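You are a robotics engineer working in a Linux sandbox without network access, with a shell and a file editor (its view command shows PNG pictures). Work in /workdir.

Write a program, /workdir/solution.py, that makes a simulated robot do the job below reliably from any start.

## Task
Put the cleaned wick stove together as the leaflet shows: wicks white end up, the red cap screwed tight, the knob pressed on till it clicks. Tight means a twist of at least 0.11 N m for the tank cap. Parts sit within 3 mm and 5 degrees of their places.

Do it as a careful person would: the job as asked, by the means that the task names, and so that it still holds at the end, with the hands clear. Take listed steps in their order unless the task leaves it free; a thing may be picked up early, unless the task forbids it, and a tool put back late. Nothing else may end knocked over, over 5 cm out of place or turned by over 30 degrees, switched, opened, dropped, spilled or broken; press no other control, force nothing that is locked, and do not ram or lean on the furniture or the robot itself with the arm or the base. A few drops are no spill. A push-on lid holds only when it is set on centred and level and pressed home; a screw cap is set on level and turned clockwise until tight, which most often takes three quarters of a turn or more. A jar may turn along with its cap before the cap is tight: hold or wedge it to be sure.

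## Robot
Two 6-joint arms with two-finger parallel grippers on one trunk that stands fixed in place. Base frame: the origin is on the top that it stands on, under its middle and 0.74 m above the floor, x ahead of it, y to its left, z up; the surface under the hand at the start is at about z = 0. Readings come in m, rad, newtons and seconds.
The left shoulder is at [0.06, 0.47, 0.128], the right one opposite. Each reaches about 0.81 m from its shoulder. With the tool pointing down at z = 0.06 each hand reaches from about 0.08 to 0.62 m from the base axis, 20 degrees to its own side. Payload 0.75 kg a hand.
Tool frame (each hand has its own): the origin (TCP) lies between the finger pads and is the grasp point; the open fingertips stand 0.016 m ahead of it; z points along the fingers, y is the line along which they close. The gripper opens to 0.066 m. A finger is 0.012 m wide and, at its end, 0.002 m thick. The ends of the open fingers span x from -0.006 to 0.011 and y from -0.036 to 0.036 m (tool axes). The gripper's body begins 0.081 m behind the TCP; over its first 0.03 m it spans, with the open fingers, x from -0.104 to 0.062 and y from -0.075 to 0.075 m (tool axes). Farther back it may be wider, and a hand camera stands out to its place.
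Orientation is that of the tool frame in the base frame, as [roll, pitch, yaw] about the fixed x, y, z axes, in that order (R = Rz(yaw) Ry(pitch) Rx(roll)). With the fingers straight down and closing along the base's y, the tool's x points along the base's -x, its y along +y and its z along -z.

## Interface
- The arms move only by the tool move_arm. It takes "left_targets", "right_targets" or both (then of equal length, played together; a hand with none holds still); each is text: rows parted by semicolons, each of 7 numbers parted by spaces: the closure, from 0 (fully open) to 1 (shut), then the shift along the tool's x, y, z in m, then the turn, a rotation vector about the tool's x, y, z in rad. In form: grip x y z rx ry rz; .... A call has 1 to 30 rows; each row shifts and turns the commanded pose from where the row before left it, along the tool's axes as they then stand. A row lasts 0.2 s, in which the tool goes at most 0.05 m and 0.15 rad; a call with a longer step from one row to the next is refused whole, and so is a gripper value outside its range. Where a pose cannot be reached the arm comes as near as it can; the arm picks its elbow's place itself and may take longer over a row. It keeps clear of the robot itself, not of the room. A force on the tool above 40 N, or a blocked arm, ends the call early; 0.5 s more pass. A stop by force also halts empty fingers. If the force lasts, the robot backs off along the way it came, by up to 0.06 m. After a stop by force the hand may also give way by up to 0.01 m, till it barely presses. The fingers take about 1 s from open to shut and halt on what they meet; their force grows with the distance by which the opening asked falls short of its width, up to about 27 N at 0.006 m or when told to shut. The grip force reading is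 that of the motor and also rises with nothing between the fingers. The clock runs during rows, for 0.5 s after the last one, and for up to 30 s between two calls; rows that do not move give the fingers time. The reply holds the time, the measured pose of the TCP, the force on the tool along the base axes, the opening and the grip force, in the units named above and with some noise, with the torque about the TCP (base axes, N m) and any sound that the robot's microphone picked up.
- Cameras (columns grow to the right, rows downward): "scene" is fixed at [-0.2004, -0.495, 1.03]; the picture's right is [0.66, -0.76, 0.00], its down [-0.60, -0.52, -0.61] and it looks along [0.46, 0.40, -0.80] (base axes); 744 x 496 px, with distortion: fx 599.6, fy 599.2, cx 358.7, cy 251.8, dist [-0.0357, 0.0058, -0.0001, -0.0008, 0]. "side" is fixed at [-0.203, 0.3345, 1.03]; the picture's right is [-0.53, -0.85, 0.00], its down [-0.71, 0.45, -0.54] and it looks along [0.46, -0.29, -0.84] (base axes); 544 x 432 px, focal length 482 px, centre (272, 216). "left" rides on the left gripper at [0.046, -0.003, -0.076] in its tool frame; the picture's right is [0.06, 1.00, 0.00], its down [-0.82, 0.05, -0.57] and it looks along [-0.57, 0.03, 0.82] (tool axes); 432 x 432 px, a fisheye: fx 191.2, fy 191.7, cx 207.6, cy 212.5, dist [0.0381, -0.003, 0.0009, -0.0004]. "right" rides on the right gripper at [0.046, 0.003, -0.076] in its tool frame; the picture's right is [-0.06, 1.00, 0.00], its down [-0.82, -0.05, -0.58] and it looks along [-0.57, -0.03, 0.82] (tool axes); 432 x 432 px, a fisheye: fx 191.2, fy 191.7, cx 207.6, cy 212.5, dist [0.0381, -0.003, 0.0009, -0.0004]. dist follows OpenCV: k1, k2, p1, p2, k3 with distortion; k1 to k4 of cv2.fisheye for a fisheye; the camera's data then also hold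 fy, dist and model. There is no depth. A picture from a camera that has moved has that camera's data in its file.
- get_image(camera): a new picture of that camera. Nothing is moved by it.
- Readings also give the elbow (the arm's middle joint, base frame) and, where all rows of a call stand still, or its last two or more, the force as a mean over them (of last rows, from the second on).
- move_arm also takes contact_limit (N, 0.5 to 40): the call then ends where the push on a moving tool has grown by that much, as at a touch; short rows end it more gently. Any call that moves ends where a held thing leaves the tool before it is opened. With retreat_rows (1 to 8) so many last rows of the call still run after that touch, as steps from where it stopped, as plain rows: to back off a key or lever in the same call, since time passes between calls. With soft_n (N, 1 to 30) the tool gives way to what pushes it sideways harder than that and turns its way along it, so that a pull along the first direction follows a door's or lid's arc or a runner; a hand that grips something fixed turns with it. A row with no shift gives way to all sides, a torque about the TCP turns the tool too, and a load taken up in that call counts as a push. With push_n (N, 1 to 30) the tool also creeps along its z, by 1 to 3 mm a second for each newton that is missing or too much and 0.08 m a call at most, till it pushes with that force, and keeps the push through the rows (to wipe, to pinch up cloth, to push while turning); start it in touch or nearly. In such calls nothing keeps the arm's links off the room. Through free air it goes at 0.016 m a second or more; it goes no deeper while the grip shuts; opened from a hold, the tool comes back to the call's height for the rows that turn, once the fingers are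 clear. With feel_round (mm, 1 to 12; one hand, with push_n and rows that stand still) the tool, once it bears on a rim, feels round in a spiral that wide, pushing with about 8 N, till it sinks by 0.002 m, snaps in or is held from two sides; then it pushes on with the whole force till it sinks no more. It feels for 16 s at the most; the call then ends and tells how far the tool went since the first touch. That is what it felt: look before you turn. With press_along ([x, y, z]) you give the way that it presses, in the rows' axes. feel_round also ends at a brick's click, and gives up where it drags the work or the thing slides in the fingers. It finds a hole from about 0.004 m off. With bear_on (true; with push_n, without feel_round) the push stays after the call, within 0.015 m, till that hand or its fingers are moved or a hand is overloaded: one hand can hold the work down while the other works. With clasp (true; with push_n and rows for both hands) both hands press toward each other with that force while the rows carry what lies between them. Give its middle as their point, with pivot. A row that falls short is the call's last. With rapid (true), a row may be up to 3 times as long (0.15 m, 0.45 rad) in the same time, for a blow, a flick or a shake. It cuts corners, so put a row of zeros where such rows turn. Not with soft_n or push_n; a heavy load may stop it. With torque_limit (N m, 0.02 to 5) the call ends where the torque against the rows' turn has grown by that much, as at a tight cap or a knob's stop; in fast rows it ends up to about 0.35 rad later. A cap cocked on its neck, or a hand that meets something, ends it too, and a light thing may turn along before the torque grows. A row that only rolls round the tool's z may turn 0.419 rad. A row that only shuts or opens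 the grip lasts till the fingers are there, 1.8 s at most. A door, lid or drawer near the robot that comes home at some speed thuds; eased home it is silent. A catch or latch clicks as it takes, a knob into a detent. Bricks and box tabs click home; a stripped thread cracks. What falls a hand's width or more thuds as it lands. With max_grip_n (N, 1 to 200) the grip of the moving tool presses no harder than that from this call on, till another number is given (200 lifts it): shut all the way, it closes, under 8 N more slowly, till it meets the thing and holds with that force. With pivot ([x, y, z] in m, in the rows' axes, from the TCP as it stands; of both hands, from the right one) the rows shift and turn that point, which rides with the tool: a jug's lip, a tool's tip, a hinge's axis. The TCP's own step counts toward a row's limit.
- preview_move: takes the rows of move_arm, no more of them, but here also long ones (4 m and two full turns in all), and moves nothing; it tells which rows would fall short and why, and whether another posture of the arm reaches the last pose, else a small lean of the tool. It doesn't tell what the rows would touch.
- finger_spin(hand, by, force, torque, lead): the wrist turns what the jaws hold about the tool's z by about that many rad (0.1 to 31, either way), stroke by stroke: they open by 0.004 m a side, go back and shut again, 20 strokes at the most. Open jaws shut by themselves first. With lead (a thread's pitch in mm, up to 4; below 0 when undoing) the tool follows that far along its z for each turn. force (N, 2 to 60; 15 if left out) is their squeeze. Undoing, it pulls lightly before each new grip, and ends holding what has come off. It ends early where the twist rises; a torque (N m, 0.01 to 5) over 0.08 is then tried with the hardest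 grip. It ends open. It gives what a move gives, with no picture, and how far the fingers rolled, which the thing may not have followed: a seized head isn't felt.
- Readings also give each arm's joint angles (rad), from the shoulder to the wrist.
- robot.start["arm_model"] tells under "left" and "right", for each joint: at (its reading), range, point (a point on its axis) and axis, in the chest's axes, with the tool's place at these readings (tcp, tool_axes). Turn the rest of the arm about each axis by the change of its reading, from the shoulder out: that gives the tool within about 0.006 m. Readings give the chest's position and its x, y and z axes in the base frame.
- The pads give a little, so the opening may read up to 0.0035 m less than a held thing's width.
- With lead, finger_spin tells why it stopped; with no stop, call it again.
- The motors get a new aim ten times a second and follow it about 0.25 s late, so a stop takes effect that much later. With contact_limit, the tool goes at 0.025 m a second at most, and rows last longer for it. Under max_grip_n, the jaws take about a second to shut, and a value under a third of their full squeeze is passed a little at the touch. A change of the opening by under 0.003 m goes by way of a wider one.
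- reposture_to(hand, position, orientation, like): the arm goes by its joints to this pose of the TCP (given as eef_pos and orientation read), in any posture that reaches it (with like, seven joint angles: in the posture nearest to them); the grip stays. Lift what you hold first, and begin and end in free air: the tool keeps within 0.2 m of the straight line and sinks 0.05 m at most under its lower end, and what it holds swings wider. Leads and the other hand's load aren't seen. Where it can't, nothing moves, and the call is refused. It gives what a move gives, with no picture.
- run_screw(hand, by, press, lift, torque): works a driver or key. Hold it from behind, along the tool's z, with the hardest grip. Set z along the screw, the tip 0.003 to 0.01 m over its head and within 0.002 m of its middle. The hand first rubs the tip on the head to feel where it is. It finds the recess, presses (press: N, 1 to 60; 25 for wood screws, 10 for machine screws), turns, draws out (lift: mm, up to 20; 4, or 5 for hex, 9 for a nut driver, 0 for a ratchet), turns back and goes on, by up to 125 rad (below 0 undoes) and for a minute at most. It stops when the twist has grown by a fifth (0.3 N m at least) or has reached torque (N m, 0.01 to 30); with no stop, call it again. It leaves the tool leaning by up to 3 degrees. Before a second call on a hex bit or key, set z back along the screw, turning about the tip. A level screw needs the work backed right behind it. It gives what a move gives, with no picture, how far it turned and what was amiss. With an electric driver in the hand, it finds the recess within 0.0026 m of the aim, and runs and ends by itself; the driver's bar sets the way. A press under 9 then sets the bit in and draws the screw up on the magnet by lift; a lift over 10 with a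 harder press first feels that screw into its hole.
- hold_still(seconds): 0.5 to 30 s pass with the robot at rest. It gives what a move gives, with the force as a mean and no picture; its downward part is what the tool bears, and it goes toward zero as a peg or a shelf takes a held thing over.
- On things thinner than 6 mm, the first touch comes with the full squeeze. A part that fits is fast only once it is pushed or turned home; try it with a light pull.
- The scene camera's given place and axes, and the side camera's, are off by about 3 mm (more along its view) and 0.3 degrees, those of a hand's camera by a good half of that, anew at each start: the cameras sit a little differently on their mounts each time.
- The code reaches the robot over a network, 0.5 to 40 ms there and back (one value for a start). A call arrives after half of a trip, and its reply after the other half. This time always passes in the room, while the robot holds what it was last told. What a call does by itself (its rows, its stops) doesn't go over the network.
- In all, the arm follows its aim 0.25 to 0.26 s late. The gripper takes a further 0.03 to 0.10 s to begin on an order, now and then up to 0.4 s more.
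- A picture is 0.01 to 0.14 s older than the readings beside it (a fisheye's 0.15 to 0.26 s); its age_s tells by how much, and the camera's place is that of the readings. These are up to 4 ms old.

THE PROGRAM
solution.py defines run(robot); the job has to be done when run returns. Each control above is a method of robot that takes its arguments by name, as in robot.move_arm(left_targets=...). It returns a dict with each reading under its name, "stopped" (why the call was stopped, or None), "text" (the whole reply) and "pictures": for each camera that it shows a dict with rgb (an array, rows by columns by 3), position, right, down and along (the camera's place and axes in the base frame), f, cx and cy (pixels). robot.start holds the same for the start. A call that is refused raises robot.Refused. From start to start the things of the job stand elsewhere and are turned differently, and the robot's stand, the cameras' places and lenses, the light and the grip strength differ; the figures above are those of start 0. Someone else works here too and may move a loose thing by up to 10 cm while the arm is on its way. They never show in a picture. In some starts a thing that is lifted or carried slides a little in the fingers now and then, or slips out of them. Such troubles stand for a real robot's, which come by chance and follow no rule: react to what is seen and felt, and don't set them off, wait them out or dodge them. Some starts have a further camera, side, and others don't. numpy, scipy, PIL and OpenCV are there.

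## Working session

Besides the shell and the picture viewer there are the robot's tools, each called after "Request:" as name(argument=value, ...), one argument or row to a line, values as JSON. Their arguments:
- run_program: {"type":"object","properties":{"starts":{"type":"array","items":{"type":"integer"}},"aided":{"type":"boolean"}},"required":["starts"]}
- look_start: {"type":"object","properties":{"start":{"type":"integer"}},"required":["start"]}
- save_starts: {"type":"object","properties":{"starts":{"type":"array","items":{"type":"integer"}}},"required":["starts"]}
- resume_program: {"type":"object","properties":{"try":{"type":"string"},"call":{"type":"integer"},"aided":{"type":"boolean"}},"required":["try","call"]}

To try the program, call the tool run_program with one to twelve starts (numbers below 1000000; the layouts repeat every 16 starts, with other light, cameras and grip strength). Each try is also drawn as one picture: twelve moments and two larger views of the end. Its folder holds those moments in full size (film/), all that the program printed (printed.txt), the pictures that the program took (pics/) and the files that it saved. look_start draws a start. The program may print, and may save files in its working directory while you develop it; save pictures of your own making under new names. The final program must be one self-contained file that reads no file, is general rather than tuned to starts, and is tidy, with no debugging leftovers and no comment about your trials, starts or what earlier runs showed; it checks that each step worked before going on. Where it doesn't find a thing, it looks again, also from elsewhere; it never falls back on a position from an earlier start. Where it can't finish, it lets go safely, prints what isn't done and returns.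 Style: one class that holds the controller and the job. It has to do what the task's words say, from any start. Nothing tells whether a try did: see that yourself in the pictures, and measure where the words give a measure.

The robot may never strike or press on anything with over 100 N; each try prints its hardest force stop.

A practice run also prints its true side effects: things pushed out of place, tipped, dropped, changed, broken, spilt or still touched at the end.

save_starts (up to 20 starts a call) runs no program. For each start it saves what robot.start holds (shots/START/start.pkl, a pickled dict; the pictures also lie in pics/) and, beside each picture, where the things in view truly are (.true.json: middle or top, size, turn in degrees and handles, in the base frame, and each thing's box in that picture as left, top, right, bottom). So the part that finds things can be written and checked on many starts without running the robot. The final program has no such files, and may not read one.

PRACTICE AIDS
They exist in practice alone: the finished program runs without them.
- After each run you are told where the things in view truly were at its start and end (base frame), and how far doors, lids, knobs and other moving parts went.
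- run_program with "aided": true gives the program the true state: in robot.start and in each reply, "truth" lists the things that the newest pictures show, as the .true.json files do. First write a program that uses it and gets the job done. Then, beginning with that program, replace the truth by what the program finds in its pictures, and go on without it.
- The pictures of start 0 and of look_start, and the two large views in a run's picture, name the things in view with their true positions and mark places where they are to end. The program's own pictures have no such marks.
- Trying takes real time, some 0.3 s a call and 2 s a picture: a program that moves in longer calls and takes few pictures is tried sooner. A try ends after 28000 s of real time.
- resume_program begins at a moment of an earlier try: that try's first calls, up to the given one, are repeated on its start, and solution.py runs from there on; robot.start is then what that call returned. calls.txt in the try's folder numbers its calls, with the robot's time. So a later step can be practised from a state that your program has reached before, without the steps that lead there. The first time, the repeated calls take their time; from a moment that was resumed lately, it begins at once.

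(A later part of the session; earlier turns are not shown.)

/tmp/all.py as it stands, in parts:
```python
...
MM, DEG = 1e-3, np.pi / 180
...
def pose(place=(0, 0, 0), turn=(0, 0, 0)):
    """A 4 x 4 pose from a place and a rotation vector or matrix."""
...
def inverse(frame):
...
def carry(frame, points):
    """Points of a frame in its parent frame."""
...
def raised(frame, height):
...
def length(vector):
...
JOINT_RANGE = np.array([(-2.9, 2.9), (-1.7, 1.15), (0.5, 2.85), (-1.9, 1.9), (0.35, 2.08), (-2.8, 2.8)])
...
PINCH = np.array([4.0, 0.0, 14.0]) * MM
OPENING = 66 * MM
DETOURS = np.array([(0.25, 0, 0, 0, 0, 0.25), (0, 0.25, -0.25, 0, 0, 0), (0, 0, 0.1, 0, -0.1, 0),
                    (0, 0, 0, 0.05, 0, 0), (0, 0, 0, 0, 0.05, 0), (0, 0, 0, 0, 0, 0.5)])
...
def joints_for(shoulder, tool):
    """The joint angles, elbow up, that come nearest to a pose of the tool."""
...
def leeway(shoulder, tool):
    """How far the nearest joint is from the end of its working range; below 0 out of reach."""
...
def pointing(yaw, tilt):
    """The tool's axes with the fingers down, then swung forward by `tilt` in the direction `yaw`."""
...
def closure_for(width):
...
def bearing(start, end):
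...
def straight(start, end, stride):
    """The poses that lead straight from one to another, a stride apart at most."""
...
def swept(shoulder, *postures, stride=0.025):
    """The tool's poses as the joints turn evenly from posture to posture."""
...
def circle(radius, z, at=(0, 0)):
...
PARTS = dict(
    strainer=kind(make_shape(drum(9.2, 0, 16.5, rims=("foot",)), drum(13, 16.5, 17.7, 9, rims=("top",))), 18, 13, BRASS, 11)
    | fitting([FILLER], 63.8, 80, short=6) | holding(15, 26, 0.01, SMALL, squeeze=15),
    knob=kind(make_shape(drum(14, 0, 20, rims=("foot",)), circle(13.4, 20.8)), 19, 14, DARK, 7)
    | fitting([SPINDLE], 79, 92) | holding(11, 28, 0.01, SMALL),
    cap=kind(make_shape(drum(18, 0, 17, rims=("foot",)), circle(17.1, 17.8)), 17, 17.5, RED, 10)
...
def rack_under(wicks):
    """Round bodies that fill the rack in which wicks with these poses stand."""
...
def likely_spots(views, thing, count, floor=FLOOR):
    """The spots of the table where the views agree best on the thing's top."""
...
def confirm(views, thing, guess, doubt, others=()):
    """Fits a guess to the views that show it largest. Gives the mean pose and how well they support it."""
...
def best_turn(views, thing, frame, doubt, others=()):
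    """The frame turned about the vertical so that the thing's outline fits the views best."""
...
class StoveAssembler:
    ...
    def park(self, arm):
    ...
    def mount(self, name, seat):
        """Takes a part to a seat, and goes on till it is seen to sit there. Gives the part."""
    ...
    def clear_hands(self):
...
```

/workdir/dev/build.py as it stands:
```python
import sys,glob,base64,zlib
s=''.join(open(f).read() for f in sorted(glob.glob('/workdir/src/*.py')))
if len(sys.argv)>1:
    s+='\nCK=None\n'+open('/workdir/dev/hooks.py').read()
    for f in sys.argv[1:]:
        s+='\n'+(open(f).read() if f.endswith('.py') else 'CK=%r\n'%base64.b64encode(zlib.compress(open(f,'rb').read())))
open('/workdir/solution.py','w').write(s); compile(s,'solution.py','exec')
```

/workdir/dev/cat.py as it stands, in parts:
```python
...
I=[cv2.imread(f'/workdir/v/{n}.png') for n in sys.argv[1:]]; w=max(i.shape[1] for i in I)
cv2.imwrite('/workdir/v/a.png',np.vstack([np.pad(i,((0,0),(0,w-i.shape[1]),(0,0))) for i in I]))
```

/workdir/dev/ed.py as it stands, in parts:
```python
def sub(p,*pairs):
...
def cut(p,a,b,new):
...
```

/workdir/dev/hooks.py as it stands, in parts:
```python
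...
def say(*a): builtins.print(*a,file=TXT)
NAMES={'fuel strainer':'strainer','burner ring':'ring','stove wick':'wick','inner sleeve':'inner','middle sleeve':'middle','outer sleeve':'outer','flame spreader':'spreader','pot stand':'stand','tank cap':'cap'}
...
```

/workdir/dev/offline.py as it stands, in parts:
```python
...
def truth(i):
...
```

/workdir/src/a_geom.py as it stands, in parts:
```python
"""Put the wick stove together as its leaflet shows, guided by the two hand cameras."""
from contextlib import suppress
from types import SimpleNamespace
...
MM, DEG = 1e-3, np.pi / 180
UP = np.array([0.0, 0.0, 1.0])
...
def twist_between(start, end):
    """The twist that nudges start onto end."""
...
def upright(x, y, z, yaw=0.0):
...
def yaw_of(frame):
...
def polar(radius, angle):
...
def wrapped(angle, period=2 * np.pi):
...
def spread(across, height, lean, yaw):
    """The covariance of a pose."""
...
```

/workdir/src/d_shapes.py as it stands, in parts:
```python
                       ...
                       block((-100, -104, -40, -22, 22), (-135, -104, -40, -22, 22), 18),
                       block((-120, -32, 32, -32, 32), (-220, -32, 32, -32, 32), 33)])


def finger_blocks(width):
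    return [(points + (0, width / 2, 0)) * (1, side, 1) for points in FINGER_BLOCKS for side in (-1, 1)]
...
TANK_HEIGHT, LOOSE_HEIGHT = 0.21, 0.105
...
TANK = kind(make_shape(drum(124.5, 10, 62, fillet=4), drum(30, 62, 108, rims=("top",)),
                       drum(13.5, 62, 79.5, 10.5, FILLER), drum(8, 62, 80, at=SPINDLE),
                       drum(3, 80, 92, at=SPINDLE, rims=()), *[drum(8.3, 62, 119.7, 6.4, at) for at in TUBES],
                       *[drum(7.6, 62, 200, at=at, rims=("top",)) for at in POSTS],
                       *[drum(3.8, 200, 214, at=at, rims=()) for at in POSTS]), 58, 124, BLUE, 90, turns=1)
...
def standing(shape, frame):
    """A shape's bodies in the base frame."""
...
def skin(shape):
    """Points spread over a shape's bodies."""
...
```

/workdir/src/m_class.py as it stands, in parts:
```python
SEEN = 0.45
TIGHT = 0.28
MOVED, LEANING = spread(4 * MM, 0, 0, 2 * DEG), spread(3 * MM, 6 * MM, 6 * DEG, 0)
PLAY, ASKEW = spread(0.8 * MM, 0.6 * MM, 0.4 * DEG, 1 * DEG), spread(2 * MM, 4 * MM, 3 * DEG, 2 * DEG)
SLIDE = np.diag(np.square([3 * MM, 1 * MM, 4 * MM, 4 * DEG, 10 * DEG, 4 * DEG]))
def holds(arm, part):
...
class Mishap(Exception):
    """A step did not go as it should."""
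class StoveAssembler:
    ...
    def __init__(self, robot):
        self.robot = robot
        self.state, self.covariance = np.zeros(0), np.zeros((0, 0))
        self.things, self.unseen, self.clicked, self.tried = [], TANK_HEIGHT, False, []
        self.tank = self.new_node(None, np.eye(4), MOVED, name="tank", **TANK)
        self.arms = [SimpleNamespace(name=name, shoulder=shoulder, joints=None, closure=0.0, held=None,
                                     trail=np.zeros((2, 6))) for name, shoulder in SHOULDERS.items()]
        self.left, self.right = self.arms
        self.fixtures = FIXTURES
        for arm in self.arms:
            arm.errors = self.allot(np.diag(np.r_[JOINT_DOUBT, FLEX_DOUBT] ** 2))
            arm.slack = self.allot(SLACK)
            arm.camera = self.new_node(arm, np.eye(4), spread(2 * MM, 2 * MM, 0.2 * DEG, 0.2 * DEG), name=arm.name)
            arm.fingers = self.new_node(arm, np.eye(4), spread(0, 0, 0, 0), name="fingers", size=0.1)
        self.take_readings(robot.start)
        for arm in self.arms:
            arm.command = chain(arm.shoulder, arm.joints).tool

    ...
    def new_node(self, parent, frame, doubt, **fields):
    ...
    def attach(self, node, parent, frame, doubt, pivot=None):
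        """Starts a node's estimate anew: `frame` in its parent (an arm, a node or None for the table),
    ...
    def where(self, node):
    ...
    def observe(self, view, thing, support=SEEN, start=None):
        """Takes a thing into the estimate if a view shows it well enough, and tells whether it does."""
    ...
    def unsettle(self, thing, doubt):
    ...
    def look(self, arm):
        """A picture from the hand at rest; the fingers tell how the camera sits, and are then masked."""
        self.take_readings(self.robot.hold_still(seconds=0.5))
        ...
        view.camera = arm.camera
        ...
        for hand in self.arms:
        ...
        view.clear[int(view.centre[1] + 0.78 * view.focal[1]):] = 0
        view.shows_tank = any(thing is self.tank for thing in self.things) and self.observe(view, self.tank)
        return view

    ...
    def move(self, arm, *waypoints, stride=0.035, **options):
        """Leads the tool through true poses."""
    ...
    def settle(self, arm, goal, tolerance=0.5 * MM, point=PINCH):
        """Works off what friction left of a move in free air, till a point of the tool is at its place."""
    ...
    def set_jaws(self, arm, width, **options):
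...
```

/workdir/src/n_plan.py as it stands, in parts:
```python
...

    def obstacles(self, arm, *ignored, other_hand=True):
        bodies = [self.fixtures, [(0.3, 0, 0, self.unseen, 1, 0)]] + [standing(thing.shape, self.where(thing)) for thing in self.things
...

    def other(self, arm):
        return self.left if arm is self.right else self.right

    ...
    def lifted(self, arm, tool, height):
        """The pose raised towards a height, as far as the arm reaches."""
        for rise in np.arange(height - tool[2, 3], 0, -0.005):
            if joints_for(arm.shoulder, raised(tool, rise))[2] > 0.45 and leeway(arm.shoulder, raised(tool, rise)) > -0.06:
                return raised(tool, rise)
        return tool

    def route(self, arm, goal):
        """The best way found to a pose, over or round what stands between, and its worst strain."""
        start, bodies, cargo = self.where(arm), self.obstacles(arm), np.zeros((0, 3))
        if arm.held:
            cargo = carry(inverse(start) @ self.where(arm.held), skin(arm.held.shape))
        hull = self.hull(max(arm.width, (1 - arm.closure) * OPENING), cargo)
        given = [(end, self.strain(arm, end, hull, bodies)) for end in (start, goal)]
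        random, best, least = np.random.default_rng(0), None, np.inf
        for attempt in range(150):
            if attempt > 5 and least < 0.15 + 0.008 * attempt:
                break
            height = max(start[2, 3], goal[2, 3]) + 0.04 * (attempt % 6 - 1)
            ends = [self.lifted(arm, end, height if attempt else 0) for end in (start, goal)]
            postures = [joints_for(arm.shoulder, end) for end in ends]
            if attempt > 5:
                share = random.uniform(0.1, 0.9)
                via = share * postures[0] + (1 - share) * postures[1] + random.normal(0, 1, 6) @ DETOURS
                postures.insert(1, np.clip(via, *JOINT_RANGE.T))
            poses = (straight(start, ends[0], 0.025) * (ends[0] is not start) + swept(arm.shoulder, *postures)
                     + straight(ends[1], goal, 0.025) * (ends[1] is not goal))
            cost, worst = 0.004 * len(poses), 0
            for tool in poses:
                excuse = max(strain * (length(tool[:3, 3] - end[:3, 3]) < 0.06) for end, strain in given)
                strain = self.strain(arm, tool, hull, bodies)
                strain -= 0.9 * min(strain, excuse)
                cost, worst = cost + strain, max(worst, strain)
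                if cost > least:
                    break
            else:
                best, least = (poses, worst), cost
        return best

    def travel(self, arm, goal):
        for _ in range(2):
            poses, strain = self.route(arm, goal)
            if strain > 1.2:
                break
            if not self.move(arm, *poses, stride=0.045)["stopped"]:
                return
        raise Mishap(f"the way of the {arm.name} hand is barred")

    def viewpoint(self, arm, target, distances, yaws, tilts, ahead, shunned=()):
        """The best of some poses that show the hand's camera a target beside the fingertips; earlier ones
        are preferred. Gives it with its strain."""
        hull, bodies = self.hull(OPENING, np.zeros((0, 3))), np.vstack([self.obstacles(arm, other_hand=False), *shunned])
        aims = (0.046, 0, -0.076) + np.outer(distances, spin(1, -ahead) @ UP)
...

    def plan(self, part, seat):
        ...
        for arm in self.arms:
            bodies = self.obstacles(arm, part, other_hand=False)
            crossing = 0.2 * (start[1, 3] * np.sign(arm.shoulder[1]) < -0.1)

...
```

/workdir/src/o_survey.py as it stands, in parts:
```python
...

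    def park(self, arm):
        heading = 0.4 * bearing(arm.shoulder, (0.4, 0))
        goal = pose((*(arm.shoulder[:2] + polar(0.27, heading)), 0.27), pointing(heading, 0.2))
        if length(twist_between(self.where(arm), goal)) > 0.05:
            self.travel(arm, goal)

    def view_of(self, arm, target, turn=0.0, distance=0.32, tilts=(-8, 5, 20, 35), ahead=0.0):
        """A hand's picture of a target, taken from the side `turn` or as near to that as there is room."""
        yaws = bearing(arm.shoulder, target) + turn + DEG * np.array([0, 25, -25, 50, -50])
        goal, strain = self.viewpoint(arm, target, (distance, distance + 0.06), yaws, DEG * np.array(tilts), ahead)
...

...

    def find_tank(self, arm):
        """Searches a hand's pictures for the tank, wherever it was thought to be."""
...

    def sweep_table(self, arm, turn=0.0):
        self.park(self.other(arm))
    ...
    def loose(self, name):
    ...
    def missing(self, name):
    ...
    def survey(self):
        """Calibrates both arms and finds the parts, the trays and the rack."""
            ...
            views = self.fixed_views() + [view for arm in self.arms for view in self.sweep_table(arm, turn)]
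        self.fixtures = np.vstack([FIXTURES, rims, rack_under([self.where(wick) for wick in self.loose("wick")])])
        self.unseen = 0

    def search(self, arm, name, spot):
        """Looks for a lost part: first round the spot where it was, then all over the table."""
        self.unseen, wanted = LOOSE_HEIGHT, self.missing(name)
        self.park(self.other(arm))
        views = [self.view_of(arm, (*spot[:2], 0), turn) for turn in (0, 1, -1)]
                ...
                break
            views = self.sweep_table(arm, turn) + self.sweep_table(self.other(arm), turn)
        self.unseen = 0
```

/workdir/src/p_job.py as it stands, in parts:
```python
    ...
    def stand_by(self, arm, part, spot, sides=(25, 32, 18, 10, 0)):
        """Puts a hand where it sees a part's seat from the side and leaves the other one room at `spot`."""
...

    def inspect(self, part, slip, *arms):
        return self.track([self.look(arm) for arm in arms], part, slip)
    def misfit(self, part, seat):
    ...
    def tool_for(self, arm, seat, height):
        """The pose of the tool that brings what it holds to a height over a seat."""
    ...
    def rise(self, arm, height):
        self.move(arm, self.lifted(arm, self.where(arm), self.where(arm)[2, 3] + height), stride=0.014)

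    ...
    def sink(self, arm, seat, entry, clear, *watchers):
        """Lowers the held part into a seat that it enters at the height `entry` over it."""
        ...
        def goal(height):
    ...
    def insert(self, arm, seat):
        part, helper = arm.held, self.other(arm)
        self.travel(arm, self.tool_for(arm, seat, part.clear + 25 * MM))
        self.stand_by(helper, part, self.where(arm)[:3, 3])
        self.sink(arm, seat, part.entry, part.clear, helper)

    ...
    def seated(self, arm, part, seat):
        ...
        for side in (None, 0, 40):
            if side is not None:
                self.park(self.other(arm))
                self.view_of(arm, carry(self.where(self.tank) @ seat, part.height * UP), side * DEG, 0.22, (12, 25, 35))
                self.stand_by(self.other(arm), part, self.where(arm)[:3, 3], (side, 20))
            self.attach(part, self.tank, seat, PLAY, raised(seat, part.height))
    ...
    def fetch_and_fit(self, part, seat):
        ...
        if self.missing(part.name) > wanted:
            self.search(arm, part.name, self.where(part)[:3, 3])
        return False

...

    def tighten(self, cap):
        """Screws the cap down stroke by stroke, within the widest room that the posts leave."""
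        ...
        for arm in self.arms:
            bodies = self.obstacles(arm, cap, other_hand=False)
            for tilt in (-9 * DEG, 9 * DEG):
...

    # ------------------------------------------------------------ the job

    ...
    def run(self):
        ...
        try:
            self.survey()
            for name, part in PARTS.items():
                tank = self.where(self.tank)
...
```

```bash
cd /workdir/dev && cat ed.py && python3 - <<'E'
from ed import *
P='/workdir/src/n_plan.py'
cut(P,'    def obstacles(','    def other(self','''    def obstacles(self, arm, ignored=None):
        """The round bodies that stand in an arm's way, but for the other hand."""
        things = [thing for thing in self.things if thing is not arm.held and thing is not ignored]
        return np.vstack([self.fixtures, (0.3, 0, 0, self.unseen, 1, 0),
                          *[standing(thing.shape, self.where(thing)) for thing in things]])

    def hand_bodies(self, arm):
        return np.array([(x, y, z - half, z + half, radius, 0) for *at, half, radius in HAND_LUMPS
                         for x, y, z in [carry(self.where(arm), at)]])

''')
cut(P,'    def route(','    def viewpoint(','''    def route(self, arm, goal):
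        """The best way found to a pose, over or round what stands between, and its worst strain."""
        start, cargo = self.where(arm), np.zeros((0, 3))
        if arm.held:
            cargo = carry(inverse(start) @ self.where(arm.held), skin(arm.held.shape))
        hull = self.hull(max(arm.width, (1 - arm.closure) * OPENING), cargo)
        bodies = np.vstack([self.obstacles(arm), self.hand_bodies(self.other(arm))])
        given = [(end, self.strain(arm, end, hull, bodies)) for end in (start, goal)]
        random, best, least = np.random.default_rng(0), None, np.inf
        for attempt in range(150):
            detour = attempt > 5
            if detour and least < 0.15 + 0.008 * attempt:
                break
            level = max(start[2, 3], goal[2, 3]) + 0.04 * (attempt % 6 - 1) if attempt else 0
            shares = np.minimum(random.uniform(0.2, 2, 2), 1) if detour else (1, 1)
            ends = [self.lifted(arm, end, share * (level - end[2, 3])) for end, share in zip((start, goal), shares)]
            postures = [joints_for(arm.shoulder, end) for end in ends]
            if detour:
                share = random.uniform(0.1, 0.9)
                via = share * postures[0] + (1 - share) * postures[1] + random.normal(0, 1, 6) @ DETOURS
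                postures.insert(1, np.clip(via, *JOINT_RANGE.T))
            poses = (straight(start, ends[0], 0.025) * (ends[0] is not start) + swept(arm.shoulder, *postures)
                     + straight(ends[1], goal, 0.025) * (ends[1] is not goal))
            cost, worst = 0.004 * len(poses), 0
            for tool in poses:
                excuse = max(strain * (length(tool[:3, 3] - end[:3, 3]) < 0.06) for end, strain in given)
                strain = self.strain(arm, tool, hull, bodies)
                strain -= 0.9 * min(strain, excuse)
                cost, worst = cost + strain, max(worst, strain)
                if cost > least:
                    break
            else:
                best, least = (poses, worst), cost
        return best

    def travel(self, arm, goal, right_of_way=True):
        """Takes a hand to a pose. If its way is narrow, the other hand makes room and this one goes slowly."""
        for _ in range(2):
            poses, strain = self.route(arm, goal)
            if strain > 2 * NARROW and right_of_way and not self.other(arm).held:
                with suppress(Mishap):
                    self.park(self.other(arm))
                poses, strain = self.route(arm, goal)
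            if strain > BARRED:
                break
            if not self.move(arm, *poses, stride=0.045 if strain < NARROW else 0.01)["stopped"]:
                return
        raise Mishap(f"the way of the {arm.name} hand is barred")

''')
sub(P,'''        """The pose raised towards a height, as far as the arm reaches."""
        for rise in np.arange(height - tool[2, 3], 0, -0.005):
            if joints_for(arm.shoulder, raised(tool, rise))[2] > 0.45 and leeway(arm.shoulder, raised(tool, rise)) > -0.06:
                return raised(tool, rise)
        return tool
''','''        """The pose raised by a height, or as far as the arm reaches."""
        for rise in np.arange(height, 0, -0.005):
            higher = raised(tool, rise)
            if joints_for(arm.shoulder, higher)[2] > 0.45 and leeway(arm.shoulder, higher) > -0.06:
                return higher
        return tool
''','np.vstack([self.obstacles(arm, other_hand=False), *shunned])','np.vstack([self.obstacles(arm), *shunned])','self.obstacles(arm, part, other_hand=False)','self.obstacles(arm, part)')
sub('/workdir/src/d_shapes.py','''(-220, -32, 32, -32, 32), 33)])
''','''(-220, -32, 32, -32, 32), 33)])
# The hand as the other one avoids it: x, y, z, half the height and radius of upright cylinders.
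HAND_LUMPS = np.array([(0, 0, -20, 40, 55), (0, 0, -100, 60, 90), (-75, 0, -118, 35, 40), (0, 0, -200, 50, 50)]) * MM
''')
sub('/workdir/src/m_class.py','TIGHT = 0.28\n','TIGHT = 0.28\nNARROW, BARRED = 0.15, 1.2\n')
J='/workdir/src/p_job.py'
sub(J,'self.lifted(arm, self.where(arm), self.where(arm)[2, 3] + height)','self.lifted(arm, self.where(arm), height)','self.obstacles(arm, cap, other_hand=False)','self.obstacles(arm, cap)')
E
grep -n "stand_by\|origin\|other_hand" ../src/*.py
```

```text
def sub(p,*pairs):
    p='/workdir/'+p; s=open(p).read()
    for a,b in zip(pairs[::2],pairs[1::2]):
        assert a in s,(p,a); s=s.replace(a,b)
    open(p,'w').write(s)
def cut(p,a,b,new):
    p='/workdir/'+p; s=open(p).read(); i=s.index(a); j=s.index(b,i) if b else len(s); open(p,'w').write(s[:i]+new+s[j:])
../src/a_geom.py:48:    """The pose shifted, and turned about its own origin, along the base axes."""
../src/n_plan.py:4:    def obstacles(self, arm, *ignored, other_hand=True):
../src/n_plan.py:7:        if other_hand:
../src/n_plan.py:83:        hull, bodies = self.hull(OPENING, np.zeros((0, 3))), np.vstack([self.obstacles(arm, other_hand=False), *shunned])
../src/n_plan.py:97:            bodies = self.obstacles(arm, part, other_hand=False)
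../src/p_job.py:4:    def stand_by(self, arm, part, spot, sides=(25, 32, 18, 10, 0)):
../src/p_job.py:41:        self.stand_by(self.other(arm), part, grasp(0)[:3, 3])
../src/p_job.py:56:        tool, origin, arm.held = self.where(arm), self.where(part), part
../src/p_job.py:57:        self.attach(part, arm, inverse(tool) @ origin, SLIDE / 9, pose(PINCH))
../src/p_job.py:59:        outward = (origin[:3, 3] - arm.shoulder) * (1, 1, 0)
../src/p_job.py:61:        part.origin = inverse(self.where(self.tank)) @ drawn @ origin
../src/p_job.py:104:        self.stand_by(helper, part, self.where(arm)[:3, 3])
../src/p_job.py:128:            self.travel(arm, raised(self.where(self.tank) @ part.origin @ part.hold, entry + 30 * MM))
../src/p_job.py:129:            self.sink(arm, part.origin, entry, entry)
../src/p_job.py:141:                self.stand_by(self.other(arm), part, self.where(arm)[:3, 3], (side, 20))
../src/p_job.py:223:            bodies = self.obstacles(arm, cap, other_hand=False)
../src/p_job.py:228:        self.stand_by(self.other(arm), cap, self.where(cap)[:3, 3])Traceback (most recent call last):
  File "<stdin>", line 3, in <module>
  File "/workdir/dev/ed.py", line 7, in cut
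    p='/workdir/'+p; s=open(p).read(); i=s.index(a); j=s.index(b,i) if b else len(s); open(p,'w').write(s[:i]+new+s[j:])
                       ~~~~^^^
FileNotFoundError: [Errno 2] No such file or directory: '/workdir//workdir/src/n_plan.py'
```

```bash
cd /workdir && sed -i "s#p='/workdir/'+p;#p='/workdir/'+p.replace('/workdir/','');#" dev/ed.py && python3 - <<'E'
import re,glob,collections,numpy as np
R=[];Q=[]
for f in glob.glob('/workdir/runs/01[78]_*/say.txt'):
    arm=None
    for l in open(f):
        w=l.split()
        if '=====' in l: arm=w[3]; tag=w[2]
        elif ' look ' in l: cam=w[2]; first=True; n=int(w[0])
        elif 'fit tank' in l and arm and first:
            (Q if '42' in f and n>276 else R).append((float(w[2][2:]),int(w[3][2:]),f.split('/')[-2][-2:],n,tag,cam==arm)); first=False
print(len(R),sorted(r for r in R if r[1]>100)[:25])
print(sorted(r for r in Q if r[1]>100)[-5:])
E
```

```text
1943 [(0.38, 146, '47', 672, 'inner', True), (0.39, 350, '40', 390, 'wick', True), (0.4, 374, '14', 466, 'wick', True), (0.4, 381, '40', 427, 'wick', True), (0.4, 415, '14', 504, 'wick', True), (0.41, 445, '34', 435, 'wick', True), (0.42, 339, '14', 422, 'wick', True), (0.42, 364, '40', 663, 'inner', False), (0.43, 361, '40', 441, 'wick', True), (0.43, 405, '35', 393, 'wick', True), (0.44, 310, '40', 508, 'wick', True), (0.44, 371, '40', 467, 'wick', True), (0.44, 372, '14', 375, 'wick', True), (0.45, 165, '14', 443, 'wick', True), (0.45, 346, '36', 427, 'wick', True), (0.45, 371, '40', 648, 'inner', False), (0.45, 373, '40', 394, 'wick', True), (0.45, 380, '36', 466, 'wick', True), (0.45, 408, '34', 397, 'wick', True), (0.45, 433, '35', 475, 'wick', True), (0.46, 133, '41', 639, 'inner', True), (0.46, 269, '14', 584, 'wick', True), (0.46, 270, '40', 318, 'wick',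 True), (0.46, 321, '14', 545, 'wick', True), (0.46, 334, '40', 477, 'wick', True)]
[(0.35, 297, '42', 865, 'ring', True), (0.35, 299, '42', 1012, 'ring', True), (0.35, 313, '42', 562, 'ring', True), (0.36, 260, '42', 1473, 'ring', True), (0.38, 258, '42', 1309, 'ring', True)]
```

```bash
cd /workdir/dev && python3 - <<'E'
from ed import *
P='src/n_plan.py'
cut(P,'    def obstacles(','    def other(self','''    def obstacles(self, arm, ignored=None):
        """The round bodies that stand in an arm's way, but for the other hand."""
        things = [thing for thing in self.things if thing is not arm.held and thing is not ignored]
        return np.vstack([self.fixtures, (0.3, 0, 0, self.unseen, 1, 0),
                          *[standing(thing.shape, self.where(thing)) for thing in things]])

    def hand_bodies(self, arm):
        return np.array([(x, y, z - half, z + half, radius, 0) for *at, half, radius in HAND_LUMPS
                         for x, y, z in [carry(self.where(arm), at)]])

    @contextmanager
    def wary(self, height):
        """Keeps the hands above a height, below which anything may stand."""
        before, self.unseen = self.unseen, height
        try:
            yield
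        finally:
            self.unseen = before

''')
cut(P,'    def route(','    def viewpoint(','''    def route(self, arm, goal):
        """The best way found to a pose, over or round what stands between, and its worst strain."""
        start, cargo = self.where(arm), np.zeros((0, 3))
        if arm.held:
            cargo = carry(inverse(start) @ self.where(arm.held), skin(arm.held.shape))
        hull = self.hull(max(arm.width, (1 - arm.closure) * OPENING), cargo)
        bodies = np.vstack([self.obstacles(arm), self.hand_bodies(self.other(arm))])
        given = [(end, self.strain(arm, end, hull, bodies)) for end in (start, goal)]
        random, best, least = np.random.default_rng(0), None, np.inf
        for attempt in range(150):
            detour = attempt > 5
            if detour and least < 0.15 + 0.008 * attempt:
                break
            level = max(start[2, 3], goal[2, 3]) + 0.04 * (attempt % 6 - 1) if attempt else 0
            shares = np.minimum(random.uniform(0.2, 2, 2), 1) if detour else (1, 1)
            ends = [self.lifted(arm, end, share * (level - end[2, 3])) for end, share in zip((start, goal), shares)]
            postures = [joints_for(arm.shoulder, end) for end in ends]
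            if detour:
                share = random.uniform(0.1, 0.9)
                via = share * postures[0] + (1 - share) * postures[1] + random.normal(0, 1, 6) @ DETOURS
                postures.insert(1, np.clip(via, *JOINT_RANGE.T))
            poses = (straight(start, ends[0], 0.025) * (ends[0] is not start) + swept(arm.shoulder, *postures)
                     + straight(ends[1], goal, 0.025) * (ends[1] is not goal))
            cost, worst = 0.004 * len(poses), 0
            for tool in poses:
                excuse = max(strain * (length(tool[:3, 3] - end[:3, 3]) < 0.06) for end, strain in given)
                strain = self.strain(arm, tool, hull, bodies)
                strain -= 0.9 * min(strain, excuse)
                cost, worst = cost + strain, max(worst, strain)
                if cost > least:
                    break
            else:
                best, least = (poses, worst), cost
        return best

    def travel(self, arm, goal, right_of_way=True):
        """Takes a hand to a pose. If its way is narrow, the other hand makes room and this one goes slowly."""
        for _ in range(2):
            poses, strain = self.route(arm, goal)
            if strain > 2 * NARROW and right_of_way and not self.other(arm).held:
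                self.park(self.other(arm))
                poses, strain = self.route(arm, goal)
            if strain > BARRED:
                break
            if not self.move(arm, *poses, stride=0.045 if strain < NARROW else 0.01)["stopped"]:
                return
        raise Mishap(f"the way of the {arm.name} hand is barred")

''')
sub(P,'''        """The pose raised towards a height, as far as the arm reaches."""
        for rise in np.arange(height - tool[2, 3], 0, -0.005):
            if joints_for(arm.shoulder, raised(tool, rise))[2] > 0.45 and leeway(arm.shoulder, raised(tool, rise)) > -0.06:
                return raised(tool, rise)
        return tool
''','''        """The pose raised by a height, or as far as the arm reaches."""
        for rise in np.arange(height, 0, -0.005):
            higher = raised(tool, rise)
            if joints_for(arm.shoulder, higher)[2] > 0.45 and leeway(arm.shoulder, higher) > -0.06:
                return higher
        return tool
''','np.vstack([self.obstacles(arm, other_hand=False), *shunned])','np.vstack([self.obstacles(arm), *shunned])','self.obstacles(arm, part, other_hand=False)','self.obstacles(arm, part)')
sub('src/d_shapes.py','''(-220, -32, 32, -32, 32), 33)])
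''','''(-220, -32, 32, -32, 32), 33)])
# The hand as the other one avoids it: x, y, z, half the height and radius of upright cylinders.
HAND_LUMPS = np.array([(0, 0, -20, 40, 55), (0, 0, -100, 60, 90), (-75, 0, -118, 35, 40), (0, 0, -200, 50, 50)]) * MM
''')
sub('src/a_geom.py','from contextlib import suppress','from contextlib import contextmanager, suppress')
sub('src/m_class.py','TIGHT = 0.28\n','TIGHT = 0.28\nNARROW, BARRED = 0.15, 1.2\n',
'''        self.things, self.unseen, self.clicked, self.tried = [], TANK_HEIGHT, False, []
        self.tank = self.new_node(None, np.eye(4), MOVED, name="tank", **TANK)
''','''        self.tank = self.new_node(None, np.eye(4), MOVED, name="tank", **TANK)
        self.things, self.unseen, self.clicked, self.tried = [self.tank], 0.0, False, []
''','trail=np.zeros((2, 6)))','knows_tank=False, trail=np.zeros((2, 6)))',
'any(thing is self.tank for thing in self.things) and self.observe','arm.knows_tank and self.observe')
S='src/o_survey.py'
cut(S,'    def park(','    def view_of','''    def park(self, arm):
        """Draws a hand back to its own side, if the way is free."""
        heading = 0.4 * bearing(arm.shoulder, (0.4, 0))
        goal = pose((*(arm.shoulder[:2] + polar(0.27, heading)), 0.27), pointing(heading, 0.2))
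        if length(twist_between(self.where(arm), goal)) > 0.05:
            with suppress(Mishap):
                self.travel(arm, goal, right_of_way=False)

''')
cut(S,'    def find_tank(','    def sweep_table','''    def tank_in(self, view):
        """Where a view shows the tank, with what is mounted on it; None if it does not."""
        tank, doubt = self.tank, spread(8 * MM, 8 * MM, 2 * DEG, 4 * DEG)
        for spot, _ in likely_spots([view], tank, 3):
            guess = upright(*spot, 0, yaw_of(self.where(tank)))
            mounted = [(thing.shape, guess @ thing.pivot @ thing.frame) for thing in self.things if thing.parent is tank]
            frame, support = confirm([view], tank, best_turn([view], tank, guess, doubt, mounted), doubt, mounted)
            if support > SEEN:
                return frame
        return None

    def find_tank(self, arm):
        """Searches a hand's pictures for the tank, wherever it was thought to be."""
        arm.knows_tank = False
        for x, y, turn in ((0.33, 0, 0), (0.33, 0, 0.7), (0.3, -0.2, -0.5), (0.3, 0.2, 0.5), (0.2, 0, -0.7)):
            with self.wary(TANK_HEIGHT):
                self.park(self.other(arm))
                view = self.view_of(arm, (x, y, 0.08), turn, 0.33, (12, 25, 32, 40), 12 * DEG)
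            frame = self.tank_in(view)
            if frame is None:
                continue
            if length(twist_between(self.where(self.tank), frame) * (1, 1, 0, 0, 0, 0.25)) > 0.045:
                self.attach(self.tank, None, upright(*frame[:2, 3], 0, yaw_of(frame)), 100 * MOVED)
            arm.knows_tank = self.observe(view, self.tank, 0.85 * SEEN, frame)
            if arm.knows_tank:
                return
        raise Mishap("the tank was not found")

    def calibrate(self, arm):
        """Learns an arm's errors from views of the tank in several postures. Gives the views."""
        self.find_tank(arm)
        views = []
        for turn in DEG * np.array([50, -50, 25, -25, 0]):
            view = self.view_of(arm, carry(self.where(self.tank), 0.08 * UP), turn, 0.3, (12, 25, 32, 40), 12 * DEG)
            views += [view] * view.shows_tank
            if len(views) == 2:
                return views
        raise Mishap(f"the {arm.name} camera does not make out the tank")

''')
sub(S,'''rack_under([self.where(wick) for wick in self.loose("wick")])])
        self.unseen = 0
''','''rack_under([self.where(wick) for wick in self.loose("wick")])])
''','''        self.unseen, wanted = LOOSE_HEIGHT, self.missing(name)
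''','''        wanted = self.missing(name)
''','''self.sweep_table(self.other(arm), turn)
        self.unseen = 0
''','''self.sweep_table(self.other(arm), turn)
''')
J='src/p_job.py'
cut(J,'    def stand_by(','    def inspect','''    def stand_by(self, arm, part, *spots, sides=(25, 32, 18, 10, 0)):
        """Puts a hand where it sees a part's seat from the side, and leaves the other one room where that is and
        at some spots. Tells whether there is such a place; if not, the hand is parked."""
        target = carry(self.where(self.tank), np.mean(part.seats, 0)[:3, 3] + part.entry * UP)
        yaws = bearing(arm.shoulder, target) + np.sign(arm.shoulder[1]) * DEG * np.array(sides)
        shunned = [(*spot[:2], 0, 1, 0.115, 0) for spot in (self.where(self.other(arm))[:3, 3], *spots)]
        goal, strain = self.viewpoint(arm, target, (0.3, 0.34, 0.38), yaws, DEG * np.array([50, 40, 58]), 12 * DEG,
                                      shunned)
        if strain < 0.5:
            with suppress(Mishap):
                if length(twist_between(self.where(arm), goal)) > 0.03:
                    self.travel(arm, goal, right_of_way=False)
                return True
        self.park(arm)
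        return False

    def watch_tank(self, arm, part):
        """Has a hand stand by. Tells whether the tank is still in its place; if not, it is searched for."""
        if not self.stand_by(arm, part) or self.inspect(self.tank, MOVED, arm) > 0.8 * SEEN:
            return True
        print("The tank is not where it was: looking for it.")
        self.park(arm)
        self.park(self.other(arm))
        self.unsettle(self.tank, 100 * MOVED)
        self.find_tank(arm)
        self.stand_by(arm, part)
        return False

''')
sub(J,'self.lifted(arm, self.where(arm), self.where(arm)[2, 3] + height)','self.lifted(arm, self.where(arm), height)',
'part.origin = inverse(self.where(self.tank)) @ drawn @ origin','part.origin = drawn @ origin',
'raised(self.where(self.tank) @ part.origin @ part.hold, entry + 30 * MM)','raised(part.origin @ part.hold, entry + 30 * MM)',
'self.sink(arm, part.origin, entry, entry)','self.sink(arm, inverse(self.where(self.tank)) @ part.origin, entry, entry)',
'''        self.travel(arm, self.tool_for(arm, seat, part.clear + 25 * MM))
        self.stand_by(helper, part, self.where(arm)[:3, 3])
''','''        self.watch_tank(helper, part)
        for _ in range(3):
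            self.travel(arm, self.tool_for(arm, seat, part.clear + 25 * MM))
            if self.watch_tank(helper, part):
                break
        else:
            raise Mishap("the tank is not in sight")
''',
'self.stand_by(self.other(arm), part, self.where(arm)[:3, 3], (side, 20))','self.stand_by(self.other(arm), part, sides=(side, 20))',
'''            if side is not None:
                self.park(self.other(arm))
''','''            if side is not None:
                self.watch_tank(self.other(arm), part)
                self.park(self.other(arm))
''',
'''            self.search(arm, part.name, self.where(part)[:3, 3])
''','''            with self.wary(LOOSE_HEIGHT):
                self.search(arm, part.name, self.where(part)[:3, 3])
''',
'''            self.survey()
''','''            with self.wary(LOOSE_HEIGHT):
                self.survey()
''')
cut(J,'    def tighten(','    # ------------------------------------------------------------ the job','''    def cap_hold(self, cap, yaw, tilt, height=0.0):
        return pose(self.where(cap)[:3, 3] + (cap.grip + height) * UP, pointing(yaw, tilt)) @ pose(-PINCH)

    def screw_down(self, cap, arm, tilt, first):
        """Turns the cap clockwise in strokes that begin at the hand's yaw `first`, till it is down and tight."""
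        def hold(yaw, height=0.0):
            return self.cap_hold(cap, yaw, tilt, height)

        def heading():
            return first + wrapped(yaw_of(self.where(arm)) + np.pi - first)

        def stroke(start, end):
            """Grips the cap and turns it. Tells whether it stopped at the torque TIGHT."""
            self.move(arm, *map(hold, np.linspace(heading(), start, 5)[1:]))
            self.settle(arm, hold(start), 0.8 * MM)
            self.set_jaws(arm, 0, max_grip_n=cap.squeeze)
            if not holds(arm, cap):
                raise Mishap("the fingers missed the cap")
            reply = self.move(arm, *[hold(yaw, -2 * MM) for yaw in np.linspace(start, end, 17)[1:]], torque_limit=0.1)
            stuck = False
            for yaw in np.arange(heading() - 4 * DEG, end - 4 * DEG, -4 * DEG) if reply["stopped"] else ():
                self.move(arm, hold(yaw, -2 * MM))
                stuck = arm.torque[2] > TIGHT
                if stuck:
                    self.move(arm, self.where(arm))
                    break
            self.set_jaws(arm, cap.width + 12 * MM)
            self.unsettle(cap, spread(0.2 * MM, 1 * MM, 0.2 * DEG, 0))
            self.unsettle(self.tank, MOVED / 200)
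            return stuck

        self.watch_tank(self.other(arm), cap)
        arm.closure = closure_for(cap.width + 12 * MM)
        self.travel(arm, hold(first - 30 * DEG, 35 * MM))
        self.inspect(cap, ASKEW, arm, self.other(arm))
        self.move(arm, hold(first, 15 * MM))
        for count in range(1, 25):
            stuck = stroke(first, first - STROKE)
            if stuck or count % 4 == 0:
                self.inspect(cap, ASKEW, arm, self.other(arm))
            if stuck and self.misfit(cap, cap.seats[0])[2] < -3.5 * MM:
                return
            if stuck:
                # A cap that binds while it is still high sits cocked: it is turned back and started anew.
                stroke(first - STROKE, first)
        raise Mishap("the cap does not go tight")

    def tighten(self, cap):
        """Screws the cap down, with the hand and in the sector for which the posts leave most room."""
        hull, yaws = self.hull(cap.width + 12 * MM), np.arange(0, 2 * np.pi, STROKE / 8)
        for _ in range(3):
            choices = []
            for arm in self.arms:
                bodies = self.obstacles(arm, cap)
                for tilt in (-9 * DEG, 9 * DEG):
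                    strains = [self.strain(arm, self.cap_hold(cap, yaw, tilt), hull, bodies) for yaw in yaws]
                    choices += [(np.roll(strains, 8 - k)[:9].sum(), arm, tilt, yaw) for k, yaw in enumerate(yaws)]
            _, arm, tilt, first = min(choices, key=lambda choice: choice[0])
            try:
                self.screw_down(cap, arm, tilt, first)
                return
            except Mishap as mishap:
                print(f"Trying again: {mishap}.")
                self.set_jaws(arm, cap.width + 12 * MM)
            finally:
                self.rise(arm, 35 * MM)
        raise Mishap("the cap did not go tight")

''')
sub('src/m_class.py','TIGHT = 0.28\n','TIGHT, STROKE = 0.28, 80 * DEG\n')
E
python3 -c "
import numpy as np; print(len(np.arange(0,2*np.pi,80*np.pi/180/8)))"; cd ..; python3 dev/build.py dev/full.py
```

```text
36
```

```bash
cd /workdir
cat > dev/rest.py <<'E'
def script(s):
    for a in s.arms: a.knows_tank=True
    try:
        for name,part in PARTS.items():
            T=s.where(s.tank); seats=sorted(part["seats"], key=lambda one: -length((T @ one)[:3, 3] - s.left.shoulder))
            done=sum(t.name==name and t.parent is s.tank for t in s.things)
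            for seat in seats[done:]:
                m=s.mount(name,seat)
                if name=='cap': s.tighten(m)
                s.todo=getattr(s,'todo',COUNT)-1
                if s.todo==0: return
    finally: s.clear_hands()
COUNT=2
E
python3 dev/build.py dev/rest.py runs/018_start42/ck_421.pkl
```

```text
(no output)
```

Request:
resume_program(
  try="018_start42",
  call=421,
  aided=true,
)

```text
start 42: the program ran to its end; ended at 669 s after 99 calls; force stops 0; side effects: none; picture: runs/019_start42/film.png
truly, at the start (base frame, m): fuel strainer middle [0.065, 0.259, 0.009], turned 109.0 degrees; burner ring middle [0.236, -0.465, 0.024], turned -97.0 degrees; stove wick middle [0.263, 0.367, 0.038], turned -90.0 degrees; stove wick middle [0.263, 0.332, 0.038], turned -90.0 degrees; stove wick middle [0.263, 0.297, 0.038], turned -90.0 degrees; stove wick middle [0.263, 0.262, 0.038], turned -90.0 degrees; stove wick middle [0.263, 0.227, 0.038], turned -90.0 degrees; stove wick middle [0.263, 0.192, 0.038], turned -90.0 degrees; stove wick middle [0.263, 0.157, 0.038], turned -90.0 degrees; stove wick middle [0.263, 0.122, 0.038], turned -90.0 degrees; inner sleeve middle [0.258, -0.293, 0.039], turned -78.0 degrees; middle sleeve middle [0.419, -0.51, 0.047], turned -97.0 degrees; outer sleeve middle [0.427, -0.354, 0.054], turned -97.0 degrees; flame spreader middle [0.109, -0.166, 0.014], turned -25.0 degrees; pot stand middle [0.413, 0.245, 0.02], turned -90.0 degrees; tank cap middle [0.225, 0.243, 0.013], turned -84.0 degrees
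truly, at the end (base frame, m): fuel strainer middle [0.23, -0.15, 0.073], turned 109.0 degrees; burner ring middle [0.322, -0.101, 0.128], turned -38.0 degrees; stove wick middle [0.263, 0.367, 0.038], turned -90.0 degrees; stove wick middle [0.263, 0.332, 0.038], turned -90.0 degrees; stove wick middle [0.263, 0.297, 0.038], turned -90.0 degrees; stove wick middle [0.263, 0.262, 0.038], turned -90.0 degrees; stove wick middle [0.263, 0.227, 0.038], turned -90.0 degrees; stove wick middle [0.263, 0.192, 0.038], turned -90.0 degrees; stove wick middle [0.263, 0.157, 0.038], turned -90.0 degrees; stove wick middle [0.346, -0.143, 0.114], turned -98.0 degrees; inner sleeve middle [0.258, -0.293, 0.039], turned -78.0 degrees; middle sleeve middle [0.419, -0.51, 0.047], turned -97.0 degrees; outer sleeve middle [0.427, -0.354, 0.054], turned -97.0 degrees; flame spreader middle [0.109, -0.166, 0.014], turned -25.0 degrees; pot stand middle [0.413, 0.245, 0.02], turned -90.0 degrees; tank cap middle [0.23, -0.15, 0.08], turned -164.0 degrees
The tank is not where it was: looking for it.
```

```bash
cd /workdir/dev && cat s_cal.py | head -30; python3 - <<'E'
from offline import *
im=np.full((4*300,4*330,3),255,np.uint8)
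for i in range(16):
    ox,oy=(i%4)*330+165,(i//4)*220+175
    P=lambda x,y:(int(ox-y*250),int(oy-x*250))
    for x,y,r in ((0,0,.047),(.06,.47,.11),(.06,-.47,.11),(.335,-.075,.124)): cv2.circle(im,P(x,y),int(r*250),(180,180,180),-1)
    cv2.line(im,P(-.1,-.63),P(.6,-.63),(0,160,0))
    for t in truth(i):
        n=NAMES.get(t['name'],'knob'); K=PARTS[n]; c=t['centre']
        cv2.circle(im,P(*c[:2]),max(int(K['size']/2*250),2),(0,0,255) if c[2]<K['height']/2+.002 else (0,0,0),1,cv2.LINE_AA)
        if n!='wick': cv2.putText(im,n[:3],(P(*c[:2])[0]-8,P(*c[:2])[1]+3-9*(K['size']<.05)),0,.33,(255,0,0))
    cv2.putText(im,str(i),P(.6,.6),0,.5,(0,0,0))
cv2.imwrite('/workdir/v/a.png',im[:880])
E
```

```text
def calibrate(s):
    s.tank=s.new_node(None,upright(.335,-.075,0),spread(.005,0,0,.02),name='tank',**TANK); s.things.append(s.tank)
    seed(s,s.truths())
    for arm in s.arms[::-1]: s.park(arm)
    for arm in s.arms:
        s.tag='tank'; C=np.array((.335,-.075,.08))
        for k,(d,yaw,tilt) in enumerate([(.32,0,25),(.29,45,25),(.29,-45,25)] if arm is s.left else [(.32,0,15),(.29,60,8),(.29,-50,15)]):
            T,c=s.viewpoint(arm,C,d,[bearing(arm.shoulder,C)+yaw*DEG],[tilt*DEG]); s.travel(arm,T); v=s.look(arm)
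            if k==0:
                P=s.covariance.copy()
                for i in range(4):
                    f=s.observe(v,s.tank,.1); s.covariance=P.copy()
            s.observe(v,s.tank)
        s.park(arm)
def seed(s,T0):
    for t in T0:
        n=NAMES.get(t['name'])
        if not n: continue
        F=upright(*t['centre'][:2],t['foot_top_z'][0],t['yaw']*DEG+np.pi/2)
        if n=='stand': F=F@pose((-.008,0,0))
        s.things.append(s.new_node(None,F,spread(.003,.0003,0,.03*(n in('ring','stand'))),name=n,**PARTS[n]))
        if n=='wick': s.things.append(s.new_node(None,F,spread(0,0,0,0),name='rack',shape=make_shape(filling(17,0,22,[(0,0)]))))
        if n=='cap': s.things.append(s.new_node(None,F@pose((0,-.08,0)),spread(.004,.0003,0,0),name='knob',**PARTS['knob']))
```

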